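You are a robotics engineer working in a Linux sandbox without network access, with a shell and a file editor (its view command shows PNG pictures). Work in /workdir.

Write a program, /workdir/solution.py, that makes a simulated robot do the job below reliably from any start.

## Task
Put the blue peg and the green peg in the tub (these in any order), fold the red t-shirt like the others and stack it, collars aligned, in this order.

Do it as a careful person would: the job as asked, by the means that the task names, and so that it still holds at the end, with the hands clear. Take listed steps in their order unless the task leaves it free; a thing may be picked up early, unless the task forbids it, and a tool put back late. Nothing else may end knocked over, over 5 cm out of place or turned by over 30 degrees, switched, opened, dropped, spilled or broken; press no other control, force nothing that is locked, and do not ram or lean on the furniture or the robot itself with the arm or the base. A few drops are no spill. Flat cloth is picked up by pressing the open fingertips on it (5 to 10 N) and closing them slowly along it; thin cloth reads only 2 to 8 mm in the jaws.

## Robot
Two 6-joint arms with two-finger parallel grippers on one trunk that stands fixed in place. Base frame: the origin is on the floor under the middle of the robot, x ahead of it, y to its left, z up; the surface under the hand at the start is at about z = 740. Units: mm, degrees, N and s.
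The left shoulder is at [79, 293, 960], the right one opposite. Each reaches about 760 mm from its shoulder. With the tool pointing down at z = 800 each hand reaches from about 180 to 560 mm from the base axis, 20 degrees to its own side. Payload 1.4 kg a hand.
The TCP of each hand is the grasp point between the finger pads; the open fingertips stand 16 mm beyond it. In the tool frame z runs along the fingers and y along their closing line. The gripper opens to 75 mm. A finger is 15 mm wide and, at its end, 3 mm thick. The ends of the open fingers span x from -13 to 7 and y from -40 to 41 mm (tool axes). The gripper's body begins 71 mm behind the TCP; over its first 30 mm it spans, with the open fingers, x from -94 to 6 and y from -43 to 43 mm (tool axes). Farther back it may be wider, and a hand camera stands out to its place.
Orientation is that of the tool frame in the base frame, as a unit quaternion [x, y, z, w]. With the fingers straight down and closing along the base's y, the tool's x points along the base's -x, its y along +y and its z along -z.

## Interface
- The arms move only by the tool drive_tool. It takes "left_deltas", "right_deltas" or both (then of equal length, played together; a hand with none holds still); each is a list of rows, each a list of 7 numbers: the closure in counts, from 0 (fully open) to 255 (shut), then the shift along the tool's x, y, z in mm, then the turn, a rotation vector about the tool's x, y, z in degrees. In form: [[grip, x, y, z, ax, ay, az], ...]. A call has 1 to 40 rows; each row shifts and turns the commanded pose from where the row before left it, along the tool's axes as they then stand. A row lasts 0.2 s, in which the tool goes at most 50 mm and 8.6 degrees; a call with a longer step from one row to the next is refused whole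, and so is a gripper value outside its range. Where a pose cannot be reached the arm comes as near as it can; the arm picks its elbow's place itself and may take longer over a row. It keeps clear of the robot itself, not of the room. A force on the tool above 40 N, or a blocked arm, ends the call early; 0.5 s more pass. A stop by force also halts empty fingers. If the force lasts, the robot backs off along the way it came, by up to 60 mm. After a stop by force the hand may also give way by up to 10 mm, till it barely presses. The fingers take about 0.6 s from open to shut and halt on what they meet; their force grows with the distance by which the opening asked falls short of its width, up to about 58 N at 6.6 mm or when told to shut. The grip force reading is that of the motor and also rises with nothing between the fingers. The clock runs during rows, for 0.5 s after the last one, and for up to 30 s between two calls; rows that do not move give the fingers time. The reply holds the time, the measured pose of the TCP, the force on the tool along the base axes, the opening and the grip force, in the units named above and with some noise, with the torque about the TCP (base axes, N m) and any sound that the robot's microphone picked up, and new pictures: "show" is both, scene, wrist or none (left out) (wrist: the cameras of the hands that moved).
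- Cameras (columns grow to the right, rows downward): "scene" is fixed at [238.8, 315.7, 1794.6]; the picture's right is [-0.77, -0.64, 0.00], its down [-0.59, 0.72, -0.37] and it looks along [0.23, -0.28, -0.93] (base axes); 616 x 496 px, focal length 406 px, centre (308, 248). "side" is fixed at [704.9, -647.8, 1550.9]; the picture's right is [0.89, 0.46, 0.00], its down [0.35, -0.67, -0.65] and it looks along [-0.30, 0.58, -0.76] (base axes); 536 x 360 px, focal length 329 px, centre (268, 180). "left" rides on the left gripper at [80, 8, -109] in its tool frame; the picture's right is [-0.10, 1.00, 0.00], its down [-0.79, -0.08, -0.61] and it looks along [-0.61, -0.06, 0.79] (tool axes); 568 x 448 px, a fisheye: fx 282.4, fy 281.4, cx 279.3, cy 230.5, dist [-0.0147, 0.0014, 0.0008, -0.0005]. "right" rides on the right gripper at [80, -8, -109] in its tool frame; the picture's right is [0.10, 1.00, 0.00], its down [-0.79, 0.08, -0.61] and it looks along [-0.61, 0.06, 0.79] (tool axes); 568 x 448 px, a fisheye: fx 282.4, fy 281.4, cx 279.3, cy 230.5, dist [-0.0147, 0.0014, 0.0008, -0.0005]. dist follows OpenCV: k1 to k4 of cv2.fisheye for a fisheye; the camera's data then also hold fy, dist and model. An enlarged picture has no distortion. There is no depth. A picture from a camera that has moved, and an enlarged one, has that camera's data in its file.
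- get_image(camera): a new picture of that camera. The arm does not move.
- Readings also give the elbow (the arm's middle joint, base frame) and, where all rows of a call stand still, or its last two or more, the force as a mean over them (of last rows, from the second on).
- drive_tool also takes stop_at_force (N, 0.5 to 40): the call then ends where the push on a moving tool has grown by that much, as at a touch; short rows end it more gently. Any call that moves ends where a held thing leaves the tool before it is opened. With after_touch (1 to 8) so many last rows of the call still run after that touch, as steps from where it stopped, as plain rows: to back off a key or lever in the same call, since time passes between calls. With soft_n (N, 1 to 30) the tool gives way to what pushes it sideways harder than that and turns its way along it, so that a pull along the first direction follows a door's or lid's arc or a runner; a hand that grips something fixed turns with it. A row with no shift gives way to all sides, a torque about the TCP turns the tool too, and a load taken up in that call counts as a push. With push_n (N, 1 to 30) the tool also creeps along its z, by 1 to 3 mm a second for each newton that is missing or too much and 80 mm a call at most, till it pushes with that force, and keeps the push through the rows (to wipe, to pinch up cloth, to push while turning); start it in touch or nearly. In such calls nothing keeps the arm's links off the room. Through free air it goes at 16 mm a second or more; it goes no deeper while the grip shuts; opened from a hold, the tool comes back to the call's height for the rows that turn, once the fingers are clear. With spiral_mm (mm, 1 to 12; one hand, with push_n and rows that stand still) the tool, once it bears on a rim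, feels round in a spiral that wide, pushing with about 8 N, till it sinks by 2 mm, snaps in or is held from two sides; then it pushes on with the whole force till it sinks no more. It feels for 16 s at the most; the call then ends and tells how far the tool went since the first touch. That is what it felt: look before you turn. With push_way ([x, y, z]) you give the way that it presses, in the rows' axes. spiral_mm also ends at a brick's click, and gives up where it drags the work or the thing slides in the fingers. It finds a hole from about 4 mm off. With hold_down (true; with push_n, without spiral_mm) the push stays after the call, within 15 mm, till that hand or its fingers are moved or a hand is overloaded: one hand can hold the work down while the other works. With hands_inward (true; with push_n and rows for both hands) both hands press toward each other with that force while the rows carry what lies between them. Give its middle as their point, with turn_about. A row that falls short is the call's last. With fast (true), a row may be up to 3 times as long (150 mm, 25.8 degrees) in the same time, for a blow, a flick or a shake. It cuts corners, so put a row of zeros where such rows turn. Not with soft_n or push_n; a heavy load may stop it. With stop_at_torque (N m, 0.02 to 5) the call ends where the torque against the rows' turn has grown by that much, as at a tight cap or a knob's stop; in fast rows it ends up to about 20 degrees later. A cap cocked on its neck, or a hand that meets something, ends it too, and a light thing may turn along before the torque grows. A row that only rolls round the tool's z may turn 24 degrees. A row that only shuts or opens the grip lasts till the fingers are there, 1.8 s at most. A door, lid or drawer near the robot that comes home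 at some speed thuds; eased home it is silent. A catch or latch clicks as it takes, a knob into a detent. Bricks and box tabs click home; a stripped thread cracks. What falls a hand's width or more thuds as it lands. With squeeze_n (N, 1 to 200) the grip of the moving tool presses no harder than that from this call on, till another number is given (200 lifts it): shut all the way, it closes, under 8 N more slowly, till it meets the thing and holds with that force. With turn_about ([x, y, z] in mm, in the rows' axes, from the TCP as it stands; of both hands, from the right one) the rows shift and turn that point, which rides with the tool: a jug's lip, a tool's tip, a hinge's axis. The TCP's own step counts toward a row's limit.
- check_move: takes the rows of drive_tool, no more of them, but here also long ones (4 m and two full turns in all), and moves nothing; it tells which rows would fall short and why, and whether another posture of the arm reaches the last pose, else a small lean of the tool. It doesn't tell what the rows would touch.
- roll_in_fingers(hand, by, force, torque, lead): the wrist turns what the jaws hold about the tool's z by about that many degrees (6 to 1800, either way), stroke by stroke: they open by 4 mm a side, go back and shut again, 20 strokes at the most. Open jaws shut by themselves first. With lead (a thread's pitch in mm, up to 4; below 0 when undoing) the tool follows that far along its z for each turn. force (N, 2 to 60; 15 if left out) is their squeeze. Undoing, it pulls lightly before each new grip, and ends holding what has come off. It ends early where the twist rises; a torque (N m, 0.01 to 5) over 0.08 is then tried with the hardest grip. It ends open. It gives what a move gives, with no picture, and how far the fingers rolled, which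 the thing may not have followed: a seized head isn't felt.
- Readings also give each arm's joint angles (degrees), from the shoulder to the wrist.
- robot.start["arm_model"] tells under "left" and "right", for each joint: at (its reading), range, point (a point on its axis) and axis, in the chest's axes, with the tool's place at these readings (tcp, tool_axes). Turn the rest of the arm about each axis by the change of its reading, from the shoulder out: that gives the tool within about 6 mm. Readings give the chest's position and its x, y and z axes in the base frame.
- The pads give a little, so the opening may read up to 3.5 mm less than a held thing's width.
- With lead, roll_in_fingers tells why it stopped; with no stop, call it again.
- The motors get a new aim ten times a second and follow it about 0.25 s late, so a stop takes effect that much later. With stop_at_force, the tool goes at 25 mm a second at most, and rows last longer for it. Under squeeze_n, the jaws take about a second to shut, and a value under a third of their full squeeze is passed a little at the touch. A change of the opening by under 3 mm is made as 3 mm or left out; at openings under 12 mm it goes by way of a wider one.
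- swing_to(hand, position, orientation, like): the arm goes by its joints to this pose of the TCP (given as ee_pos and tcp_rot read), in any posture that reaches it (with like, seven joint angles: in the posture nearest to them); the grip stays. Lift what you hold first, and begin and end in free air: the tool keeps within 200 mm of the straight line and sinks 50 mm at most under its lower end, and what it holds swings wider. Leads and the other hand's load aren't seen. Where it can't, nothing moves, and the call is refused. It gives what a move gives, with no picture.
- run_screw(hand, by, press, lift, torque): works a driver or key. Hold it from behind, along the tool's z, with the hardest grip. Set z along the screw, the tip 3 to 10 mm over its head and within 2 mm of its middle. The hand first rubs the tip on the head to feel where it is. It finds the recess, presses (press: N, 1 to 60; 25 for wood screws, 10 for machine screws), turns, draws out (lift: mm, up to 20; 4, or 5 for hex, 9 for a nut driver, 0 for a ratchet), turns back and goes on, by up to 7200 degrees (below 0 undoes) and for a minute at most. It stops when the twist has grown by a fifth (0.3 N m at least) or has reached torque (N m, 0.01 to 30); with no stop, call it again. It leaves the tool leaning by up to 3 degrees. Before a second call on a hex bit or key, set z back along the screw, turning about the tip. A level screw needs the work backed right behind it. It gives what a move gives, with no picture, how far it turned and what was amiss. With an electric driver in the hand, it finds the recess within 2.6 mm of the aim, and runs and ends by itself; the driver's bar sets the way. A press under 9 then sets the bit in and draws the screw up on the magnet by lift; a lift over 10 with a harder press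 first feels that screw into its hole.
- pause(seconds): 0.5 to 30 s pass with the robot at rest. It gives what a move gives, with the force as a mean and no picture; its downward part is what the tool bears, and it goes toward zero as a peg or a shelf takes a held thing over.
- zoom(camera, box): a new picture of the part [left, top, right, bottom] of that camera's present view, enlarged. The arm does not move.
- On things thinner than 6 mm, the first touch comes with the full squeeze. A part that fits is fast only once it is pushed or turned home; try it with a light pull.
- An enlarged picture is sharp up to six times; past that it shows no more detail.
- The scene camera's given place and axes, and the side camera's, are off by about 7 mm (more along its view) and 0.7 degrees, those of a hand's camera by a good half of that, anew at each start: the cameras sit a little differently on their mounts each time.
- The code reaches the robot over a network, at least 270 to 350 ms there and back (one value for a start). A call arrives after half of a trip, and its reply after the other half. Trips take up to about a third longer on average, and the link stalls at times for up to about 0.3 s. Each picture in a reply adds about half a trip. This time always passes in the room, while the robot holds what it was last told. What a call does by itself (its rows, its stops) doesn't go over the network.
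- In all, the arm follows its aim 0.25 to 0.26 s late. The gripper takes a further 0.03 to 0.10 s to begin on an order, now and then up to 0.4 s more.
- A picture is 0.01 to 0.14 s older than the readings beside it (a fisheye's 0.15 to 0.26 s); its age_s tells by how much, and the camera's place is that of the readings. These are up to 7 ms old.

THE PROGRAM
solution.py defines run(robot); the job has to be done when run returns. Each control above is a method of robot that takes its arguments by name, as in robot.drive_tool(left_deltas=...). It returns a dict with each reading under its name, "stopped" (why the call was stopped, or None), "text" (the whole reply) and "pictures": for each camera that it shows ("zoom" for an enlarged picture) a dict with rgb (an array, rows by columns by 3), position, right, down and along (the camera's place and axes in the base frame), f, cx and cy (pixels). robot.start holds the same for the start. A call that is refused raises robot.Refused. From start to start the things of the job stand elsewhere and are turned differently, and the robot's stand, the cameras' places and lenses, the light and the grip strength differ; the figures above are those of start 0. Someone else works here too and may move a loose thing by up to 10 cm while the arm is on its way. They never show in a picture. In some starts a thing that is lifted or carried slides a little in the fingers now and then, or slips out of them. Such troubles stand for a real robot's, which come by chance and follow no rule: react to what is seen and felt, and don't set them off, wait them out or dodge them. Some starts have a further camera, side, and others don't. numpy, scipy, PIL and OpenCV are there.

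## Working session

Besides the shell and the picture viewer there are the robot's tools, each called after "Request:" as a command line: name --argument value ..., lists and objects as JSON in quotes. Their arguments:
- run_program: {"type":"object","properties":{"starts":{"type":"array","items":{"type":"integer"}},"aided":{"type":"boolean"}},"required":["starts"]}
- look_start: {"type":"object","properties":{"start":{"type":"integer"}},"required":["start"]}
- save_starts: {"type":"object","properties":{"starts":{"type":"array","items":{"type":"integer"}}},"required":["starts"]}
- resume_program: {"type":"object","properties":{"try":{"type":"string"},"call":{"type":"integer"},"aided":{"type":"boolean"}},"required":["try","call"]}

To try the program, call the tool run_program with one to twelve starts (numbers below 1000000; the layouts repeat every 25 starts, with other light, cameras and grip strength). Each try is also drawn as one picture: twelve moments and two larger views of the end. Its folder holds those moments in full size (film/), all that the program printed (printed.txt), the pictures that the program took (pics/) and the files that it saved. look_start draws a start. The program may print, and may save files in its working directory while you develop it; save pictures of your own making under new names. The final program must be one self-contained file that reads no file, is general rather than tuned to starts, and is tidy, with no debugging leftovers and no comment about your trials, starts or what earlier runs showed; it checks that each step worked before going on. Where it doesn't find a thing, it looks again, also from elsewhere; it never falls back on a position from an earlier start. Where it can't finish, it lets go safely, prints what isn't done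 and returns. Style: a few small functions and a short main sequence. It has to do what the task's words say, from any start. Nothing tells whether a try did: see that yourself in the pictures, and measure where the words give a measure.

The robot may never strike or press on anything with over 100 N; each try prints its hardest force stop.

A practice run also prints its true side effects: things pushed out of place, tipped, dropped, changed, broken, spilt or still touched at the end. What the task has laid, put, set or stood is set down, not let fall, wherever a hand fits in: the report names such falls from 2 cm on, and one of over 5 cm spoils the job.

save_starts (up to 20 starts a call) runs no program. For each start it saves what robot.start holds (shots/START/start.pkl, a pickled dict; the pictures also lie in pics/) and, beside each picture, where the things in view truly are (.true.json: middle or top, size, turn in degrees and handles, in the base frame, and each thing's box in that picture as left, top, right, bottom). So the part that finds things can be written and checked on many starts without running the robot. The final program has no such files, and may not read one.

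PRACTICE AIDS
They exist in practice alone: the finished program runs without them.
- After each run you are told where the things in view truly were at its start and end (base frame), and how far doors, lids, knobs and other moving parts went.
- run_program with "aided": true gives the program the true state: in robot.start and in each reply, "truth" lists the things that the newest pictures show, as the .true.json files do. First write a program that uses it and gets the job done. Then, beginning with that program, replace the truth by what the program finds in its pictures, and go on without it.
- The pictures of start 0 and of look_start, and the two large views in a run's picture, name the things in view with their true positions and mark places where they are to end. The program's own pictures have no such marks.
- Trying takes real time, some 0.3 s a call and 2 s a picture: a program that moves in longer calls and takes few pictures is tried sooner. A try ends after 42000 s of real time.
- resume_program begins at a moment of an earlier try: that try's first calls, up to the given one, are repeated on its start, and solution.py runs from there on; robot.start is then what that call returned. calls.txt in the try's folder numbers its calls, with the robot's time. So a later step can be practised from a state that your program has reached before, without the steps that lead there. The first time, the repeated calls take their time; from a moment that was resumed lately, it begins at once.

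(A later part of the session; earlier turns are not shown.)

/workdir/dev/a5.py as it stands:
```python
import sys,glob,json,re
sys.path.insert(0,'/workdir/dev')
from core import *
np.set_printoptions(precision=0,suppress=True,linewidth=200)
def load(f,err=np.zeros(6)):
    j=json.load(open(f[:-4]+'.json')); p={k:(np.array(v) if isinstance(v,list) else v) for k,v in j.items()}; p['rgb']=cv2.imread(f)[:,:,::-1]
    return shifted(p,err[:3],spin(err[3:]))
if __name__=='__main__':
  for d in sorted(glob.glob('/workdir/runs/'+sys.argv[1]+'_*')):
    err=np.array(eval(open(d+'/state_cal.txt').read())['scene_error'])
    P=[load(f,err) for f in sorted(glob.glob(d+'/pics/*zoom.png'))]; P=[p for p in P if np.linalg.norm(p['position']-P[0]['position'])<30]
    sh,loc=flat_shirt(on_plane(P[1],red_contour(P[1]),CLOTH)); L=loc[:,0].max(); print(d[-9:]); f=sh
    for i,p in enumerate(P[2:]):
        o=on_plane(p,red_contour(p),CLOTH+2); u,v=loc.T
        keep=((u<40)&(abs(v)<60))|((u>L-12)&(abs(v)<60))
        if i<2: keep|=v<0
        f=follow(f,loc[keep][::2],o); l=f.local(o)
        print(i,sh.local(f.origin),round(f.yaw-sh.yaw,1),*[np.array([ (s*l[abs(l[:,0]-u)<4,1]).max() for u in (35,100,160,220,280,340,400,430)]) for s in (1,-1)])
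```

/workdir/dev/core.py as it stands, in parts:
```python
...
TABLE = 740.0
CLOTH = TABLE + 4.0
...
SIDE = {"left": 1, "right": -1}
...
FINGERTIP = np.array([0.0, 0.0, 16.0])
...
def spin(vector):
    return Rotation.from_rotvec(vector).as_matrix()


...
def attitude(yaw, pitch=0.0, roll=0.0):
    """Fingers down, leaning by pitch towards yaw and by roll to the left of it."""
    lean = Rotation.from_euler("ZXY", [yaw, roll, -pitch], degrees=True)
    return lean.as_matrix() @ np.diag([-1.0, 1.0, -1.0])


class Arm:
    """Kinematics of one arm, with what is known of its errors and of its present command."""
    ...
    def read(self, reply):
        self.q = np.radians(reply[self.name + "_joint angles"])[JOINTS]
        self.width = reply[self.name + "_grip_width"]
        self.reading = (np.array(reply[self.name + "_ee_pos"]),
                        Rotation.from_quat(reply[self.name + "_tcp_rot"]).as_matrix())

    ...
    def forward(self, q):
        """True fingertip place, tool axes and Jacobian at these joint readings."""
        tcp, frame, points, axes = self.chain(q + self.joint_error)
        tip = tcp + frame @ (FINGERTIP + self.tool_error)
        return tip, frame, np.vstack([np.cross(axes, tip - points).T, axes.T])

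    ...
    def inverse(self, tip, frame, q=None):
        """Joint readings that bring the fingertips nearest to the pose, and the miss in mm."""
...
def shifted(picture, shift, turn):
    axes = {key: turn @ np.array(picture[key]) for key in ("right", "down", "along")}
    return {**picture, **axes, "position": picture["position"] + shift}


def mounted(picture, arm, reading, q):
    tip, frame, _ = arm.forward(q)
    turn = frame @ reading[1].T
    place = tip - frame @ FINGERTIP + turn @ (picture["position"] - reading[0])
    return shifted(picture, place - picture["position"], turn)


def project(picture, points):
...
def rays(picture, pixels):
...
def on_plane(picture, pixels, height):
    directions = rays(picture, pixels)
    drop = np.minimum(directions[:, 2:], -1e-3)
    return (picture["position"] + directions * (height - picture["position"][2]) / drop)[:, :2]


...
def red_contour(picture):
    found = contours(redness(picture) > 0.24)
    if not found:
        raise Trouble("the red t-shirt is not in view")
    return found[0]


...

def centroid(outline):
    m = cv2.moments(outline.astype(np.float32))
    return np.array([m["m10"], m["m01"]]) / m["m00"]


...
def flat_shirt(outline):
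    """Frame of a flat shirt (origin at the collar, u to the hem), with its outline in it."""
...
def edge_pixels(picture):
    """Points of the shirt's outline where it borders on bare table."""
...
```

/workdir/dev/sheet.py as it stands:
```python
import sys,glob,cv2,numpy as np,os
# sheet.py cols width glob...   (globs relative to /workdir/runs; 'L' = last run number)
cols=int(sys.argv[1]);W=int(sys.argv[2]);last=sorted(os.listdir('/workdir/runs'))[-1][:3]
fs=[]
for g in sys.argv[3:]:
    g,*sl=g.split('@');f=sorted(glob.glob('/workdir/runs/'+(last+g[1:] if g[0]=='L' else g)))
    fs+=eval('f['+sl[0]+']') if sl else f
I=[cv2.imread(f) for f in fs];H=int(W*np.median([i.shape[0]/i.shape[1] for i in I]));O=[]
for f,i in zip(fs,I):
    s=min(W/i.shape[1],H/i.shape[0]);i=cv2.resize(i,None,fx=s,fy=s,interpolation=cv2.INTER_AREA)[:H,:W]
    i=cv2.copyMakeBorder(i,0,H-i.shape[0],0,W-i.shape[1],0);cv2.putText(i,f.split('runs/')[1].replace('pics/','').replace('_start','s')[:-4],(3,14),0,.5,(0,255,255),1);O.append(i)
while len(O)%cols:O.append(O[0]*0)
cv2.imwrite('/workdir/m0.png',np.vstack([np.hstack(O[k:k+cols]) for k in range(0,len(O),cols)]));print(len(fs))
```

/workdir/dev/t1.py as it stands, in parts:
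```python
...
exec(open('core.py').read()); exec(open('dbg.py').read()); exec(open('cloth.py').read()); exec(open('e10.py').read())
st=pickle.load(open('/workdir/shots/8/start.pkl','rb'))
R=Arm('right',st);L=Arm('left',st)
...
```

View /workdir/m0.png

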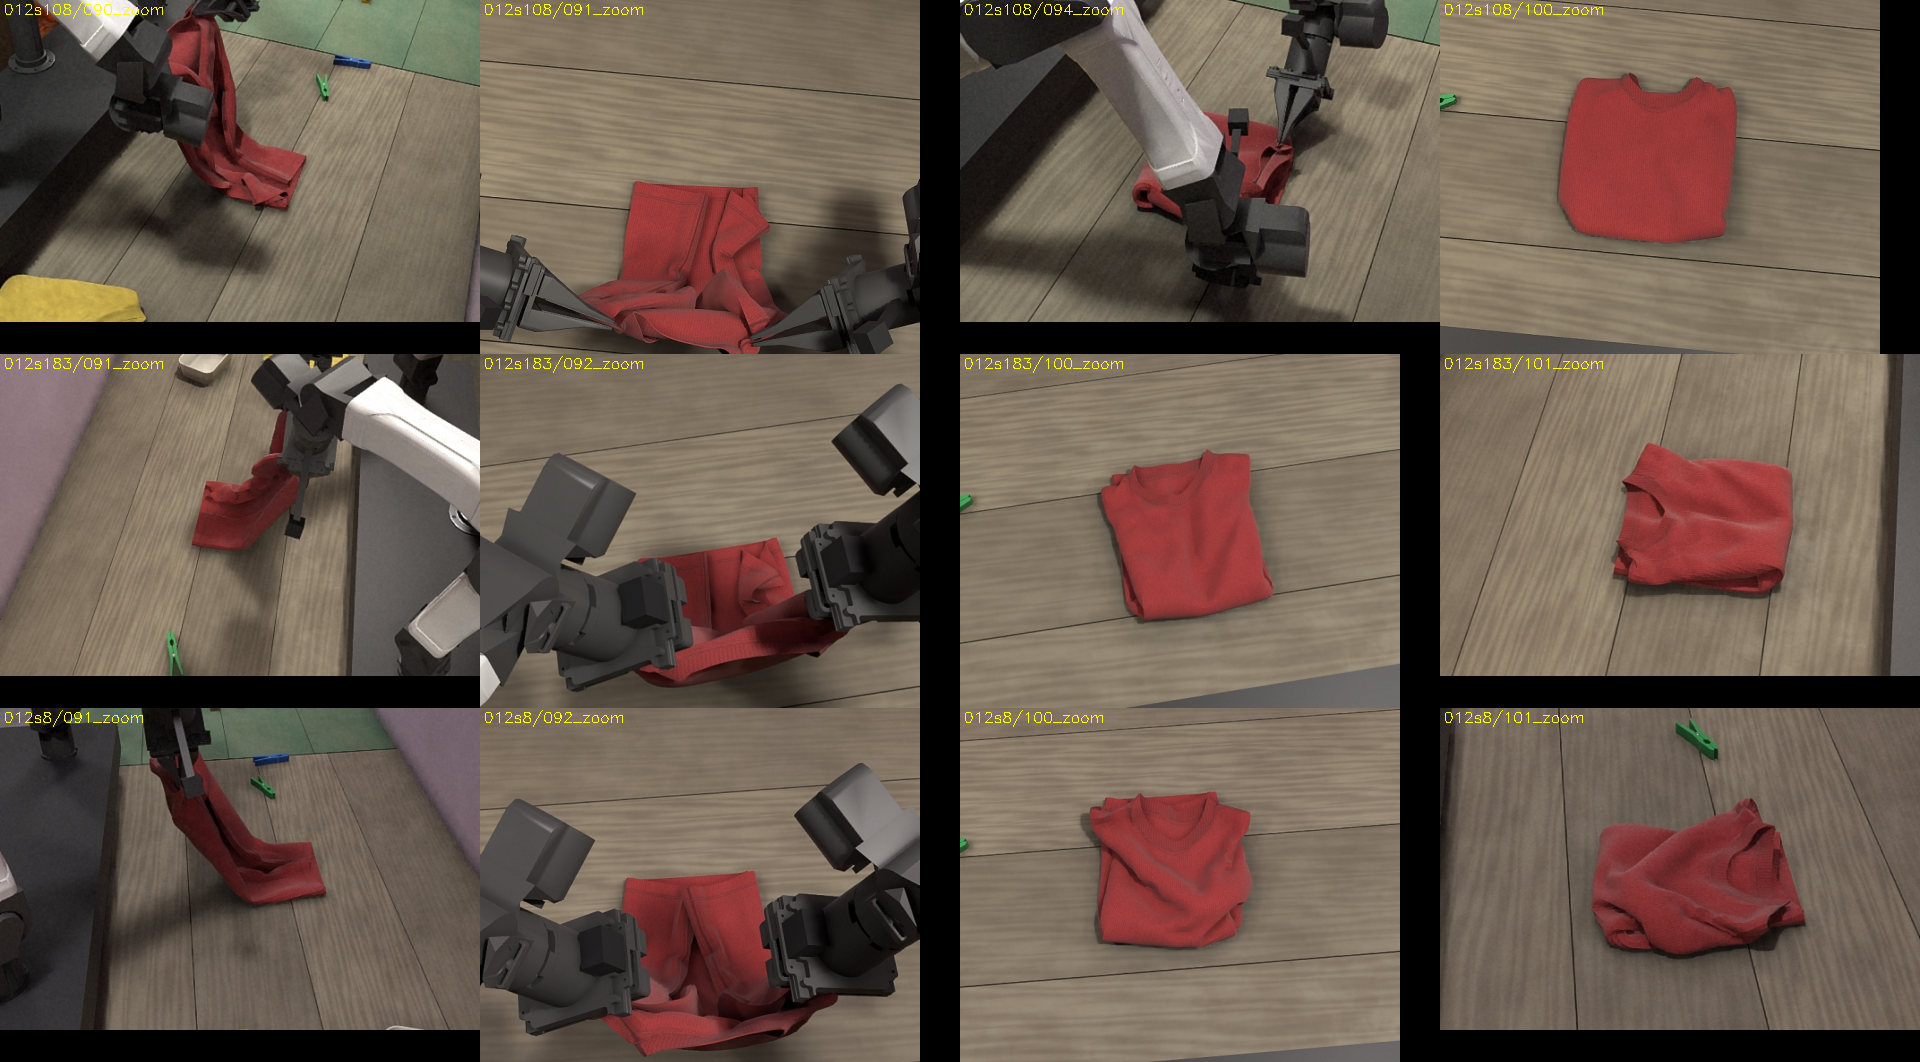

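```bash
cd /workdir/dev && grep -A22 'corner' ../runs/012_start158/log.txt | cut -c8-170 | head -30; grep -B5 -A4 MISSED ../runs/012_start83/log.txt | cut -c8-150;  python3 sheet.py 4 480 '012_start158/pics/*left.png@-6:' '012_start83/o[0123].png'
```

```text
 corner [444.8 162.8] [327.  164.4] 0.8124835237502491
 pitch 2 16
   52.8 hover l goal [523.1 159.7 764.2] off [-0.7 -1.7 -0.8] rot [-0.1  0.5  0.2] F [ 2.5 -1.4  1.7] w 61.9 
   54.7 feel l goal [523.1 159.7 742.2] off [ -3.4  -1.  -15.2] rot [-0.4  0.5  0.1] F [ 1.3 -0.9  2.1] w 61.9 
   58.2 shut l goal [525.3 128.7 734.2] off [3.4 1.4 4.8] rot [ 0.1 -0.2 -0.4] F [-2.7  1.1  0.9] w 0.0 
 MISSED
   60.0  l goal [525.3 128.7 764.2] off [ 3.7  1.2 -2.9] rot [ 0.2 -0.6 -0.4] F [ 0.2  0.6 -1.7] w 30.1 
   61.7 hover l goal [523.4 156.2 764.2] off [-1.3  0.6 -3.8] rot [-0.3  0.6  0.1] F [ 3.3 -0.5  1.6] w 69.5 
   63.7 feel l goal [523.4 156.2 742.2] off [ -2.9   1.4 -15.2] rot [-0.4  0.6  0.2] F [0.2 0.1 2.7] w 69.5 
   67.0 shut l goal [525.8 121.8 734.2] off [-0.1  2.2 -2.1] rot [-0.1  0.4 -0.2] F [ 3.3 -0.4  1.1] w 0.0 
 MISSED
   68.7  l goal [525.8 121.8 764.2] off [ 1.1  2.6 -3.6] rot [ 0.2 -0.1 -0.4] F [-1.1  0.3 -2.1] w 30.4 
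   70.3 hover l goal [523.7 152.2 764.2] off [ 4.6 -0.9  5.5] rot [ 0.2 -0.7  0.3] F [1.4 0.1 2.7] w 74.7 
   72.2 feel l goal [523.7 152.2 742.2] off [ -4.3   1.6 -16.4] rot [-0.4  0.9  0.2] F [ 5.5 -1.2  7. ] w 74.7 
   75.5 shut l goal [526.3 114.8 734.2] off [-2.5  1.5  0.5] rot [ 0.2  0.8 -0.3] F [-6.3  2.7  1. ] w 0.0 
 MISSED
   75.5  l goal [526.3 114.8 734.2] off [-2.5  1.5  0.5] rot [ 0.2  0.8 -0.3] F [-6.3  2.7  1. ] w 0.0 
 FAILED "tip"] + UP * 30)] for arm in edges})
~~~~~^^^^^^^^^^^^^^^^^^^^^^^^^^^^^^^^^^^^^^^^^^^^^^^^^^^^^^^^^^^^^^^^^^^^^^^^^^^^^^^^^^^^^^^
"solution.py", line 441, in _logged
: return _move(self,routes,step,**o)
         ~~~~~^^^^^^^^^^^^^^^^^^^^^^
"solution.py", line 179, in move
 corner [442.7 163.3] [364.5 162.8] 0.80857010334355
 pitch 12 22
   50.2 hover l goal [561.1 159.4 765.5] off [-3.3 -3.6  2.8] rot [-0.   0.1  0.3] F [-0.3 -0.2  1.6] w 61.9 
   52.1 feel l goal [561.1 159.4 743.5] off [ -6.8   0.4 -17.2] rot [-0.7  1.4 -0. ] F [-0.1 -1.2  4.7] w 61.9 
   55.3 shut l goal [563.2 128.5 735.5] off [-3.1  2.4 -2.1] rot [-0.3  0.5 -0.4] F [-8.4  3.7  0.9] w 0.0 
 MISSED
   57.3  l goal [563.2 128.5 765.5] off [-4.3  3.9 -4.2] rot [-0.5  0.8 -0.4] F [-2.4  0.9 -2.6] w 29.9 
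   58.9 hover l goal [561.3 155.9 765.5] off [-0.6 -0.1  3.4] rot [ 0.  -0.2  0.1] F [ 0.3 -0.6  1.3] w 69.0 
   60.9 feel l goal [561.3 155.9 743.5] off [ -9.3   3.3 -16.4] rot [-0.6  1.8  0.6] F [ 0.2 -0.6  2. ] w 69.0 
   64.1 shut l goal [563.6 121.5 735.5] off [-2.9  1.4 -0.4] rot [ 0.2  0.7 -0.2] F [-9.7  4.  -0.2] w 0.0 
 MISSED
   66.0  l goal [563.6 121.5 765.5] off [-1.9  3.5 -5. ] rot [-0.3  0.7 -0.5] F [-1.9  1.4 -2.7] w 30.3 
   67.6 hover l goal [561.6 151.9 765.5] off [3.9 1.9 8. ] rot [-0.2 -0.6  0.1] F [ 0.5 -0.5  2. ] w 75.1 
   69.4 feel l goal [561.6 151.9 743.5] off [ -8.3   3.1 -16.4] rot [-0.6  1.8  0.3] F [0.7 0.3 2.7] w 75.1 
   72.6 shut l goal [564.1 114.5 735.5] off [-0.9  1.   3.1] rot [ 0.7  0.6 -0.5] F [-9.2  4.5  0.5] w 2.7 
10
```

View /workdir/m0.png

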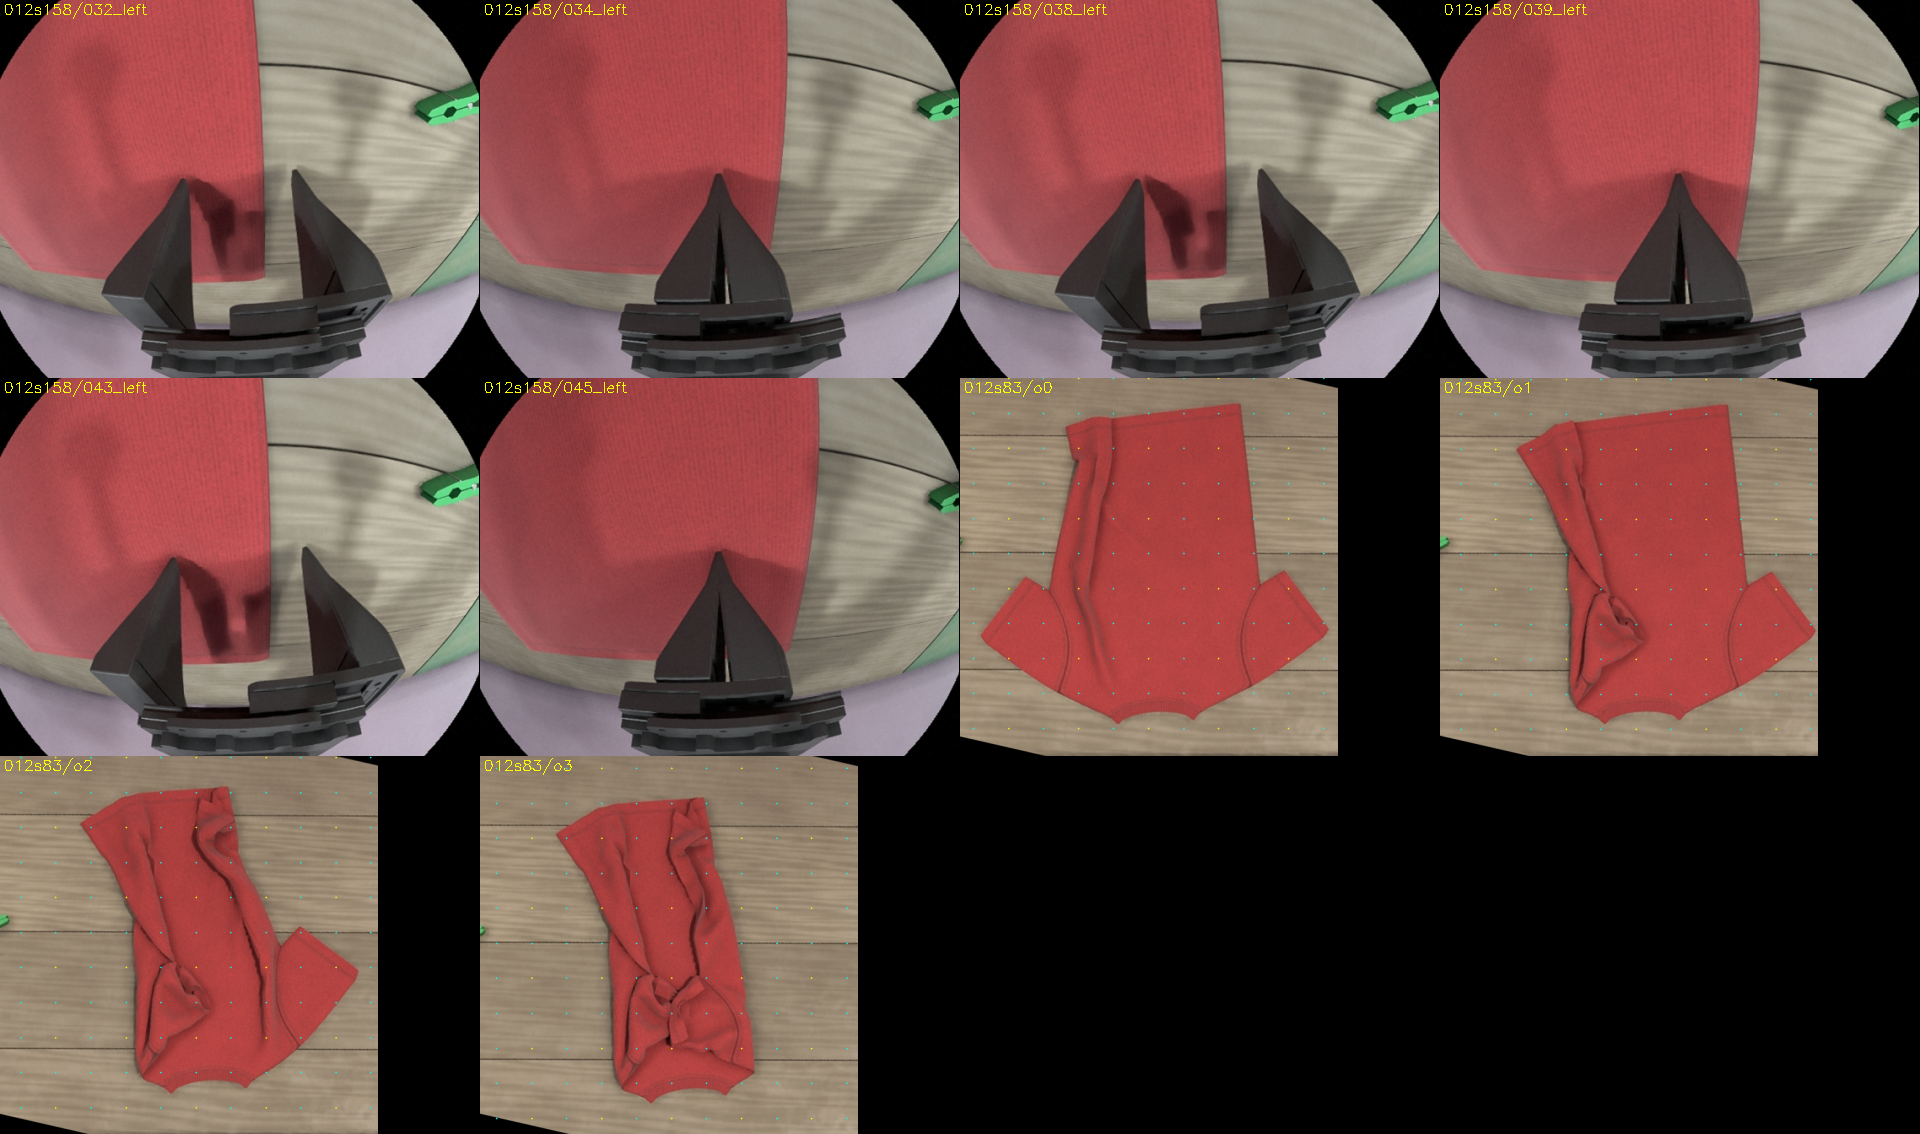

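```bash
cd /workdir/dev && cat > a6.py <<'E'
import glob,re,sys,numpy as np
for d in sorted(glob.glob('/workdir/runs/01[012]_*')):
    rows={'l':[],'r':[]}
    for l in open(d+'/log.txt'):
        m=re.search(r'feel (.) goal \[(.*?)\] off \[(.*?)\].*F \[(.*?)\]',l)
        if m:
            g,o,F=(np.array(m[i].split(),float) for i in (2,3,4)); b=np.array([60,300 if m[1]=='l' else -300])
            rows[m[1]].append(f'{np.linalg.norm(g[:2]-b):.0f}:{o[2]:+.0f}({F[2]:.0f})')
    fit=re.search(r'fit (\S+)',open(d+'/log.txt').read())
    st=eval(open(d+'/state_cal.txt').read())
    print(d[14:].ljust(13),fit[1][:4],'L',' '.join(rows['l']).ljust(50),'R',' '.join(rows['r']))
    print('      ',*[np.round(np.degrees(st['arms'][n][0]),1) for n in ('left','right')],*[np.round(st['arms'][n][1]) for n in ('left','right')])
E
python3 a6.py
```

```text
010_start0    0.77 L 315:-4(6) 568:-5(6) 286:-1(11)                     R 316:+1(10) 574:-2(7) 317:+0(11) 424:+2(10)
       [-0.4  0.9  0.1  3.3 -1.3 -2.1] [ 0.1 -0.   0.   2.9  1.3 -1.1] [-0.  0.  0.] [ 4.  3. -0.]
010_start100  0.89 L 314:-8(4) 529:-15(4) 292:-6(6) 295:-4(11)          R 316:-0(6) 558:-5(7) 304:-1(10) 306:-1(8) 379:-0(9)
       [-0.5  2.   0.2  1.5 -0.2 -2.5] [ 0.1  0.5  0.   1.7  1.2 -1.8] [0. 1. 0.] [10.  0. -3.]
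010_start125  0.79 L 564:-7(6) 368:-6(5) 307:-0(12)                     R 585:-6(6) 381:-4(5) 330:-0(10) 364:-2(10)
       [-0.3  1.1  0.   2.2 -0.7 -2.2] [-0.3  0.9 -0.   2.   1.9 -1.4] [ 1.  1. -1.] [-2.  0. -1.]
010_start25   0.97 L 575:-1(10) 354:-1(7) 303:+2(12)                    R 600:-0(7) 381:+1(9) 330:+2(11) 398:+2(10)
       [-0.5  0.1  0.3  3.6 -0.3 -0.9] [ 0.1  0.3 -0.   1.7  1.1 -2.3] [ 0.  4. -0.] [ 6. -1. -4.]
010_start50   0.79 L 324:-4(5) 551:-5(7) 297:+1(14)                     R 320:-0(8) 573:-2(9) 318:+1(11) 370:+1(10)
       [-0.4  0.9  0.1  2.1 -0.9 -2.6] [-0.   0.3  0.   2.4  1.8 -1.2] [ 0.  0. -1.] [ 2. -4. -2.]
010_start75   0.82 L 600:-4(7) 368:-6(4) 311:+1(12) 314:+1(13) 316:+1(13) R 619:-2(7) 387:-3(8) 325:+0(13) 327:-0(11) 329:-0(11) 410:-2(9)
       [-0.4  0.9  0.2  1.4 -0.1 -1.9] [-0.1  0.5  0.   1.9  2.3 -1.4] [ 0.  4. -1.] [ 0.  1. -1.]
011_start108  0.64 L 522:-5(6) 338:-4(6) 306:-0(11)                     R 559:-1(8) 368:+0(8) 295:-0(11) 391:+1(8)
       [-0.2  0.7 -0.   1.2  0.8 -3.4] [-0.3  0.   0.  -0.5 -0.8  2.1] [ 0.  4. -1.] [ 0.  1. -1.]
011_start133  0.71 L 528:-12(7) 328:-8(3) 301:-2(8)                     R 559:+4(12) 354:+5(12) 294:+4(17)
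       [-0.5  1.5 -0.   0.9  0.9 -3.7] [-0.  -0.2 -0.1 -0.3 -1.1  1.6] [-3.  3.  0.] [ 0.  7. -5.]
011_start33   0.61 L 528:-8(8) 329:-5(4) 303:-2(7)                      R 564:+2(9) 368:+4(11) 300:+1(10) 399:+3(9)
       [-0.3  1.2 -0.   0.8  0.2 -4.8] [-0.2 -0.4 -0.  -0.  -1.1  2.2] [ 0.  2. -2.] [ 5. -2. -3.]
011_start58   0.65 L 541:-11(7) 329:-7(6) 305:-5(6)                     R 570:+7(11) 361:+10(14) 311:+5(14) 393:+12(12)
       [-0.2  1.4 -0.1  1.   0.5 -4.1] [-0.  -0.7 -0.   0.4 -1.5  2.1] [ 4.  4. -0.] [ 6.  5. -6.]
011_start8    0.59 L 545:-2(8) 332:-1(8) 304:+1(10)                     R 586:+1(9) 369:+4(10) 302:+2(13) 406:+3(9)
       [-0.7  0.6 -0.   1.2  0.1 -4.2] [-0.2 -0.3  0.  -0.3 -0.6  1.9] [ 0. -0. -2.] [ 3. -0. -4.]
011_start83   0.66 L 541:-17(3) 542:-18(4) 336:-9(2) 299:-8(4)          R 573:+4(9) 368:+4(12) 289:+3(16) 396:+5(10)
       [-0.4  2.2  0.   0.3  0.7 -4. ] [ 0.  -0.2 -0.1 -0.3 -1.   1.7] [-3. -0.  1.] [-1.  3. -3.]
012_start108  0.55 L 513:-5(7) 345:-4(7) 292:-7(3)                      R 549:-2(9) 379:-0(8) 289:+1(9) 389:+1(7)
       [-0.5  0.6 -0.1  1.4  0.7 -3.7] [-0.4  0.1  0.  -0.7 -0.9  2.1] [ 1.  4. -0.] [ 0.  1. -1.]
012_start133  0.68 L 511:-12(7) 344:-10(5) 299:-3(7)                    R 539:+5(9) 366:+5(12) 285:+3(16) 351:+9(10)
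       [-0.5  1.7 -0.1  0.8  0.9 -3.8] [-0.  -0.4 -0.1  0.  -1.2  1.5] [-2.  2. -0.] [ 1.  5. -3.]
012_start158  0.88 L 484:-15(2) 485:-15(3) 487:-16(7)                   R 
       [-0.3  2.2 -0.  -0.1  0.6 -3.7] [-0.   0.  -0.1 -0.3 -1.   1.8] [ 0. -0. -0.] [ 0. -0. -2.]
012_start183  0.60 L 518:-10(5) 333:-7(5) 301:-3(8)                     R 555:-2(8) 373:+0(9) 296:-0(11) 361:-1(6)
       [-0.4  1.3 -0.   0.8  0.5 -3.7] [ 0.   0.1 -0.2 -0.5 -0.7  1.9] [ 4.  2. -1.] [ 3. -0. -1.]
012_start33   0.60 L 509:-8(7) 353:-6(4) 276:-7(5)                      R 544:+2(8) 379:+4(11) 281:+2(10) 371:+2(8)
       [-0.3  1.  -0.   0.7  0.2 -4.9] [-0.2 -0.3 -0.1 -0.1 -1.   2.1] [ 2.  2. -0.] [ 6. -1. -3.]
012_start58   0.68 L 504:-10(6) 344:-7(4) 304:-5(4)                     R 533:+8(12) 387:+11(14) 300:+4(16) 350:+11(11)
       [-0.2  1.4 -0.   1.   0.6 -4.1] [-0.  -0.5 -0.2  0.4 -1.6  2.2] [ 3.  4. -1.] [ 6.  4. -7.]
012_start8    0.63 L 528:-4(8) 352:-3(8) 302:-2(9)                      R 570:+3(9) 386:+6(10) 307:+3(14) 390:+1(8)
       [-0.2  0.6 -0.   1.3  0.7 -3.5] [-0.1 -0.4 -0.1 -0.2 -0.5  2.2] [-0.  1. -1.] [ 4. -1. -4.]
012_start83   0.67 L 520:-17(5) 522:-16(2) 523:-16(3) 328:-8(2) 293:-8(4) R 552:+4(10) 384:+4(10) 289:+6(12)
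       [-0.4  2.2  0.1  0.1  0.6 -4. ] [-0.  -0.3 -0.2 -0.3 -1.1  1.5] [-2. -0.  1.] [-1.  3. -2.]
```

```bash
cd /workdir/dev && ls ../runs/012_start83 ../runs/012_start83/pics | head -50 | tr '\n' ' '; head -c 900 ../runs/012_start83/calls.txt; echo; cat ../runs/012_start83/pics/00[5-7]_left.json | head -c 700; ls ../runs/012_start83/pics/*.true.json | head -3
```

```text
../runs/012_start83: calls.txt film film.png log.txt o0.png o1.png o2.png o3.png pics printed.txt solution.py state_cal.txt state_o0.txt state_o1.txt state_o2.txt state_o3.txt  ../runs/012_start83/pics: 000_left.json 000_left.png 000_right.json 000_right.png 000_scene.json 000_scene.png 000_side.json 000_side.png 003_zoom.json 003_zoom.png 006_left.json 006_left.png 007_left.json 007_left.png 008_left.json 008_left.png 010_left.json 010_left.png 011_left.json 011_left.png 013_left.json 013_left.png 017_right.json 017_right.png 018_right.json 018_right.png 020_right.json 020_right.png 021_right.json 021_right.png 022_right.json 1 1.3 s swing_to
2 3.8 s swing_to
3 4.1 s zoom
4 6.2 s swing_to
5 8.0 s drive_tool
6 10.6 s drive_tool
7 12.9 s drive_tool
8 15.6 s drive_tool
9 18.3 s drive_tool
10 21.3 s drive_tool
11 23.7 s swing_to
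12 25.6 s swing_to
13 27.6 s drive_tool
14 30.2 s drive_tool
15 32.6 s drive_tool
16 35.2 s drive_tool
17 38.0 s drive_tool
18 41.0 s drive_tool
19 43.4 s swing_to
20 45.2 s zoom
21 45.7 s zoom
22 48.0 s swing_to
23 50.2 s drive_tool
24 52.1 s drive_tool
25 55.3 s drive_tool
26 57.3 s drive_tool
27 58.9 s drive_tool
28 60.9 s drive_tool
29 64.1 s drive_tool
30 66.0 s drive_tool
31 67.6 s drive_tool
32 69.4 s drive_tool
33 72.6 s drive_tool
34 75.2 s drive_tool
35 78.7 s drive_tool
36 80.8 s drive_tool
37 83.0 s swing_to
38 83.3 s zoom
39 83.8 s zoom
40 86.1 s swing_to
41 87.9 s drive_tool
42 89.8 s drive_tool
43 92.9 s drive_tool
44 97.5 s drive_tool
45 100.7 s drive_tool
46 104.1 s drive
{"position": [297.3, 242.0, 964.0], "right": [0.094, 0.9955, 0.0089], "down": [0.7153, -0.0738, 0.6949], "along": [0.6925, -0.059, -0.7191], "f": 282.4, "cx": 279.3, "cy": 230.5, "fy": 281.4, "dist": [-0.0147, 0.0014, 0.0008, -0.0005], "model": "fisheye", "age_s": 0.214}{"position": [446.2, 152.9, 923.8], "right": [0.0888, 0.996, 0.0117], "down": [0.704, -0.0711, 0.7067], "along": [0.7047, -0.0545, -0.7074], "f": 282.4, "cx": 279.3, "cy": 230.5, "fy": 281.4, "dist": [-0.0147, 0.0014, 0.0008, -0.0005], "model": "fisheye", "age_s": 0.231}ls: cannot access '../runs/012_start83/pics/*.true.json': No such file or directory
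```

```bash
cd /workdir/dev && cat > a7.py <<'E'
import pickle,sys,json,glob,re,types
from a5 import *
import core
st=pickle.load(open('/workdir/shots/8/start.pkl','rb'))
def mount(name):
    p=st['pictures'][name]; a=Arm(name,st); tcp,R=a.reading
    return R.T@(np.array(p['position'])-tcp),R.T@np.array([p['right'],p['down'],p['along']]).T
def data(d):
    rig=types.SimpleNamespace(arms={n:Arm(n,st) for n in SIDE}); fs=sorted(glob.glob(d+'/pics/*.png')); zs=[f for f in fs if 'zoom' in f]
    over=load(zs[0]); views=[]
    for f in fs[fs.index(zs[0])+1:fs.index(zs[1])]:
        n='left' if 'left' in f else 'right'; p=load(f); arm=rig.arms[n]; t,M=mount(n)
        R=Rotation.from_matrix(np.array([p['right'],p['down'],p['along']]).T@M.T).as_matrix(); tcp=p['position']-R@t
        q=arm.inverse(tcp+R@FINGERTIP,R)[0]
        px=edge_pixels(p)[::5]; s=-rays(p,px)[:,2]; px,s=px[s>0.2],s[s>0.2]; blur=(p['position'][2]-TABLE)/s**2/p['f']
        views.append((arm,(tcp,R),q,p,px,1/(1+blur)))
    old=eval(open(d+'/state_cal.txt').read()); T=[]
    for l in open(d+'/log.txt'):
        m=re.search(r'feel (.) goal \[(.*?)\] off \[(.*?)\].*F \[(.*?)\]',l)
        if m:
            g,o=(np.array(m[i].split(),float) for i in (2,3)); n='left' if m[1]=='l' else 'right'; a=rig.arms[n]
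            if g[2]>750: continue
            a.joint_error,a.tool_error=np.array(old['arms'][n][0]),np.array(old['arms'][n][1])
            q=a.inverse(g+o,attitude(0,15 if g[0]>480 else 0))[0]; T.append((a,q,g[2]))
    return rig,over,views,T
def fit(rig,overview,views,js,jm,ts,cs,bias=0.):
    margin = 150
    mask = np.zeros(np.add(overview["rgb"].shape[:2], 2 * margin), np.uint8)
    cv2.fillPoly(mask, [red_contour(overview).astype(np.int32) + margin], 1)
    distance = cv2.distanceTransform(1 - mask, cv2.DIST_L2, 5) - cv2.distanceTransform(mask, cv2.DIST_L2, 5)
    distance = cv2.GaussianBlur(distance - 0.5 * np.sign(distance), (0, 0), 1)
    distance *= (overview["position"][2] - TABLE) / overview["f"]
    spread = np.r_[5, 5, 8, np.radians([0.5] * 3), np.tile(np.r_[np.radians(js), ts,ts,ts,cs,cs,cs], 2),bias]
    mean=np.r_[np.zeros(6),np.tile(np.r_[np.radians(jm),np.zeros(6)],2),0]
    def residuals(x, scale):
        errors = x * spread+mean
        rig.scene_error = errors[:6]; rig.bias=errors[-1]
        for arm, own in zip(rig.arms.values(), errors[6:-1].reshape(2, 12)):
            arm.joint_error, arm.tool_error, arm.cam = own[:6], own[6:9], own[9:]
        scene, misses = shifted(overview, errors[:3], spin(errors[3:6])), []
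        for arm, reading, q, picture, pixels, weights in views:
            p=mounted(picture, arm, reading, q); p['position']=p['position']+reading[1]@arm.cam
            points = on_plane(p, pixels, CLOTH)
            seen = project(scene, np.c_[points, np.full(len(points), CLOTH)]) + margin
            misses.append(weights * (map_coordinates(distance, seen.T[::-1], order=1, mode="nearest")-errors[-1]))
        misses = np.concatenate(misses)
        return np.r_[np.sign(misses) * scale * np.sqrt(np.log1p((misses / scale) ** 2)) / 3, x]
    x = np.zeros(len(spread))
    for scale in (6.0, 1.5):
        x = least_squares(residuals, x, args=(scale,), max_nfev=12).x
    return 3 * np.median(np.abs(residuals(x, 1e3)[:-len(x)]))
TR={'010':None,'012':np.array([[647,176],[667,-156],[327,-263],[296,240.]])}
V={'old':([.5,1,1,2,2,2],[0]*6,6,0.),'A':([.5,.25,.4,2,2,2],[0,.2,0,0,0,0],4,0.),'B':([.5,.25,.4,2,2,2],[0,.2,0,0,0,0],2,3.),'C':([.5,.25,.4,2,2,2],[0,.2,0,0,0,0],2,3.,2.)}
np.set_printoptions(precision=1)
for d in sorted(glob.glob('/workdir/runs/012_*'))+sorted(glob.glob('/workdir/runs/010_*'))[:4]:
    rig,over,views,T=data(d); print(d[14:])
    for k,v in V.items():
        for a in rig.arms.values(): a.joint_error=np.zeros(6);a.tool_error=np.zeros(3)
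        r=fit(rig,over,views,*v); s=shifted(over,rig.scene_error[:3],spin(rig.scene_error[3:])); o=on_plane(s,red_contour(s),CLOTH); F,loc=flat_shirt(o)
        print('  ',k.ljust(3),round(r,2),'z',np.array([a.forward(q)[0][2]-z for a,q,z in T]).round(),'centroid',centroid(o),round(F.yaw,1),'L',np.ptp(loc,axis=0),'bias',round(rig.bias,1))
E
time python3 a7.py
```

```text
012_start108
   old 0.58 z [-5. -4. -2. -1.] centroid [430.4  -1.4] 3.4 L [448.3 515.1] bias 0.0
   A   0.58 z [-4. -4. -2.  0.] centroid [428.9  -1.9] 3.4 L [448.3 515.2] bias 0.0
   B   0.54 z [-4. -4. -3. -1.] centroid [429.4  -1.2] 3.4 L [448.3 515.1] bias 0.0
   C   0.52 z [-4. -4. -3. -1.] centroid [428.7  -1.5] 3.4 L [447.7 514.5] bias 0.4
012_start133
   old 0.68 z [-13. -10.   5.   4.  -3.   3.] centroid [426.7   0.7] 3.8 L [447.7 514.9] bias 0.0
   A   0.74 z [-11. -10.   4.   5.  -5.   4.] centroid [425.2  -0. ] 3.8 L [447.6 514.8] bias 0.0
   B   0.74 z [-5. -4. -2. -1.  2. -2.] centroid [425.7   0. ] 3.8 L [448.  515.2] bias 0.0
   C   0.73 z [-5. -4. -2. -1.  2. -2.] centroid [424.9   1. ] 3.8 L [447.6 514.9] bias -0.6
012_start158
   old 0.84 z [-15. -15. -16.] centroid [426.6  -0.7] 3.6 L [446.4 513.1] bias 0.0
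   A   0.82 z [-13. -13. -14.] centroid [427.   -0.2] 3.8 L [446.5 513.3] bias 0.0
   B   0.83 z [-3. -3. -4.] centroid [425.9  -0.5] 3.8 L [446.7 513.4] bias 0.0
   C   0.93 z [-4. -4. -5.] centroid [425.3  -0.7] 3.6 L [446.1 512.6] bias 0.9
012_start183
   old 0.59 z [-10.  -7.  -2.  -0.  -3.  -0.] centroid [425.7  -1.3] 3.8 L [443.9 511.8] bias 0.0
   A   0.58 z [-6. -6. -2.  0. -3.  0.] centroid [426.1  -0.8] 3.8 L [444.9 512.9] bias 0.0
   B   0.6 z [-3. -3. -2. -0. -0. -0.] centroid [426.   -0.5] 3.8 L [444.8 512.8] bias 0.0
   C   0.63 z [-3. -2. -2. -0.  0. -1.] centroid [426.   -0.6] 3.8 L [442.5 510. ] bias 2.3
012_start33
   old 0.58 z [-7. -5.  2.  4.] centroid [431.4  -0.4] 3.2 L [450.9 516.5] bias 0.0
   A   0.62 z [-7. -5.  2.  5.] centroid [431.   -0.9] 3.4 L [451.1 516.4] bias 0.0
   B   0.55 z [-5. -4. -3. -0.] centroid [430.6  -0. ] 3.4 L [451.1 516.7] bias 0.0
   C   0.58 z [-4. -3. -3. -1.] centroid [431.3  -0.3] 3.4 L [451.1 516.4] bias 0.2
012_start58
   old 0.69 z [-10.  -7.   9.  10.  -5.   4.] centroid [428.3   0.1] 3.2 L [446.5 512.7] bias 0.0
   A   0.68 z [-7. -6.  8. 12. -5.  6.] centroid [426.    0.3] 3.2 L [446.  512.3] bias 0.0
   B   0.75 z [-3. -2. -2.  0. -1. -5.] centroid [425.4  -0.1] 3.0 L [446.4 512.5] bias 0.0
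   C   1.08 z [-4. -2. -2.  0. -1. -4.] centroid [421.2   3. ] 3.0 L [446.5 513.1] bias -2.7
012_start8
   old 0.59 z [-4. -3.  1.  5. -2.  2.] centroid [433.   -0.6] 3.4 L [453.3 518.8] bias 0.0
   A   0.51 z [-4. -3.  0.  6. -2.  3.] centroid [432.2  -0.2] 3.4 L [452.9 518.3] bias 0.0
   B   0.54 z [-3. -2. -6. -1. -2. -3.] centroid [432.1   0.2] 3.4 L [452.7 518.4] bias 0.0
   C   0.69 z [-4. -3. -6. -1. -2. -4.] centroid [429.4   0.3] 3.4 L [452.1 518.4] bias -1.1
012_start83
   old 0.68 z [-18. -17. -17.  -8.   4.   3.] centroid [426.5  -0.5] 3.4 L [445.2 512.3] bias 0.0
   A   0.68 z [-15. -15. -15. -11.   4.   5.] centroid [425.4  -1.3] 3.6 L [445.1 512. ] bias 0.0
   B   0.69 z [-3. -3. -3.  2. -0. -0.] centroid [425.8  -0.8] 3.6 L [445.2 512.3] bias 0.0
   C   0.86 z [-3. -3. -3.  2. -0.  0.] centroid [424.5  -2. ] 3.4 L [444.3 511.4] bias 0.6
010_start0
   old 0.85 z [-3. -4.  1. -4.  0. -0.  1.] centroid [436.8  14.6] -0.6 L [447.5 517.2] bias 0.0
   A   0.82 z [ 0.  0.  1. -4.  3.  0.  1.] centroid [437.3  14.6] -0.6 L [448.4 518.2] bias 0.0
   B   0.89 z [-1. -0. -0. -4.  2. -1.  0.] centroid [437.4  15. ] -0.6 L [448.3 517.7] bias 0.0
   C   0.85 z [ 1.  1. -0. -4.  3. -1. -0.] centroid [437.7  14.7] -0.6 L [449.2 518.7] bias -0.3
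010_start100
   old 0.81 z [ -6. -13.   0.  -5.  -5.  -0.  -3.  -1.   0.] centroid [437.4  14.4] -0.6 L [446.3 514.9] bias 0.0
   A   0.9 z [-1. -3. -1. -5. -1. -1.  1. -2. -1.] centroid [439.   15.4] -0.6 L [447.2 515.8] bias 0.0
   B   0.83 z [ 1. -2.  0. -3.  2. -1.  4. -1. -0.] centroid [437.6  14.9] -0.6 L [447.9 516.7] bias 0.0
   C   1.0 z [ 2. -1.  0. -2.  2. -1.  4. -1. -0.] centroid [440.3  15.8] -0.6 L [446.2 514.6] bias 1.7
010_start125
   old 0.71 z [-6. -5. -6. -3.  0.  1. -1.] centroid [439.1  10.4] -0.8 L [449.4 517. ] bias 0.0
   A   0.84 z [-4. -5. -6. -4.  0. -0. -1.] centroid [440.7   9.4] -0.8 L [449.9 517.4] bias 0.0
   B   0.79 z [-2. -3. -5. -2.  3.  2.  0.] centroid [439.6   9.7] -0.8 L [450.7 518.3] bias 0.0
   C   0.9 z [-3. -4. -5. -3.  1.  1. -1.] centroid [444.2  10.6] -0.8 L [449.2 516.2] bias 1.5
010_start25
   old 1.04 z [-2. -1. -4.  1.  1.  2.  2.] centroid [440.5  17. ] 0.0 L [448.2 516.7] bias 0.0
   A   1.08 z [-2. -1. -5. -1.  1. -0. -0.] centroid [441.3  18.1] 0.0 L [447.9 516.3] bias 0.0
   B   1.14 z [-2. -1. -4. -2.  2. -2. -2.] centroid [442.2  18.9] -0.2 L [448.8 517.2] bias 0.0
   C   1.08 z [-2. -1. -5. -2.  2. -2. -2.] centroid [441.4  19.5] 0.0 L [450.3 519. ] bias -0.7
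real	1m42.712s
user	3m9.355s
sys	0m0.618s
```

```bash
cd /workdir/dev && for s in 8 108 133 183 58; do grep -E "pitch| hem " ../runs/012_start$s/log.txt | cut -c8-110 | head -4; done; python3 sheet.py 8 240 '012_start8/o[0123].png' '012_start108/o[0123].png' '012_start133/o[0123].png' '012_start183/o[0123].png' '012_start58/o[0123].png' '012_start33/o[0123].png' '011_start108/o[0123].png' '011_start33/o[0123].png'
```

```text
 pitch 14 24
   59.4 hem l goal [580.8  74.6 756. ] off [-5.3  5.7 -8.2] rot [-0.6  1.5 -0.7] F [ 7.2 -2.8  2.6] w 3
 pitch 24 32
  104.9 hem r goal [598.4 -39.2 756. ] off [ 0.4 -4.   4.6] rot [0.2 0.3 0.5] F [0.3 1.  2.9] w 3.2 
 pitch 10 22
   59.3 hem l goal [565.4  75.2 756. ] off [-6.5  4.8 -6.7] rot [-0.5  1.9 -0.5] F [ 9.  -4.3 -1. ] w 3
 pitch 18 28
  110.3 hem r goal [580.7 -44.6 756. ] off [-1.7 -4.7  1.7] rot [0.3 0.9 0.7] F [2.8 0.5 1.3] w 3.3 
 pitch 8 20
   58.1 hem l goal [561.8  76.8 756. ] off [-2.7  5.8 -9.6] rot [-0.8  1.3 -0.4] F [ 7.6 -2.8 -0.3] w 2
 pitch 16 24
  103.4 hem r goal [574.7 -55.  756. ] off [-0.6 -2.4  4.3] rot [-0.2  0.2  0.3] F [0.  0.3 2.6] w 3.1 
 pitch 12 24
   58.2 hem l goal [568.3  84.2 756. ] off [ -7.6   7.2 -11.7] rot [-0.9  2.2 -0.4] F [ 8.2 -3.4 -2. ] 
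 pitch 20 28
  104.3 hem r goal [586.1 -53.7 756. ] off [ 0.4 -5.9  4.8] rot [0.4 0.5 0.6] F [ 0.4 -0.1  2.5] w 3.4 
 pitch 8 20
   60.1 hem l goal [551.8  67.2 756. ] off [-6.4  6.  -8.9] rot [-0.9  2.  -0.4] F [ 8.9 -3.9 -1.6] w 3
 pitch 16 26
  107.2 hem r goal [565.9 -41.9 756. ] off [-0.1 -5.   1.2] rot [0.3 1.  0.3] F [6.6 3.5 3.9] w 2.6 
32
```

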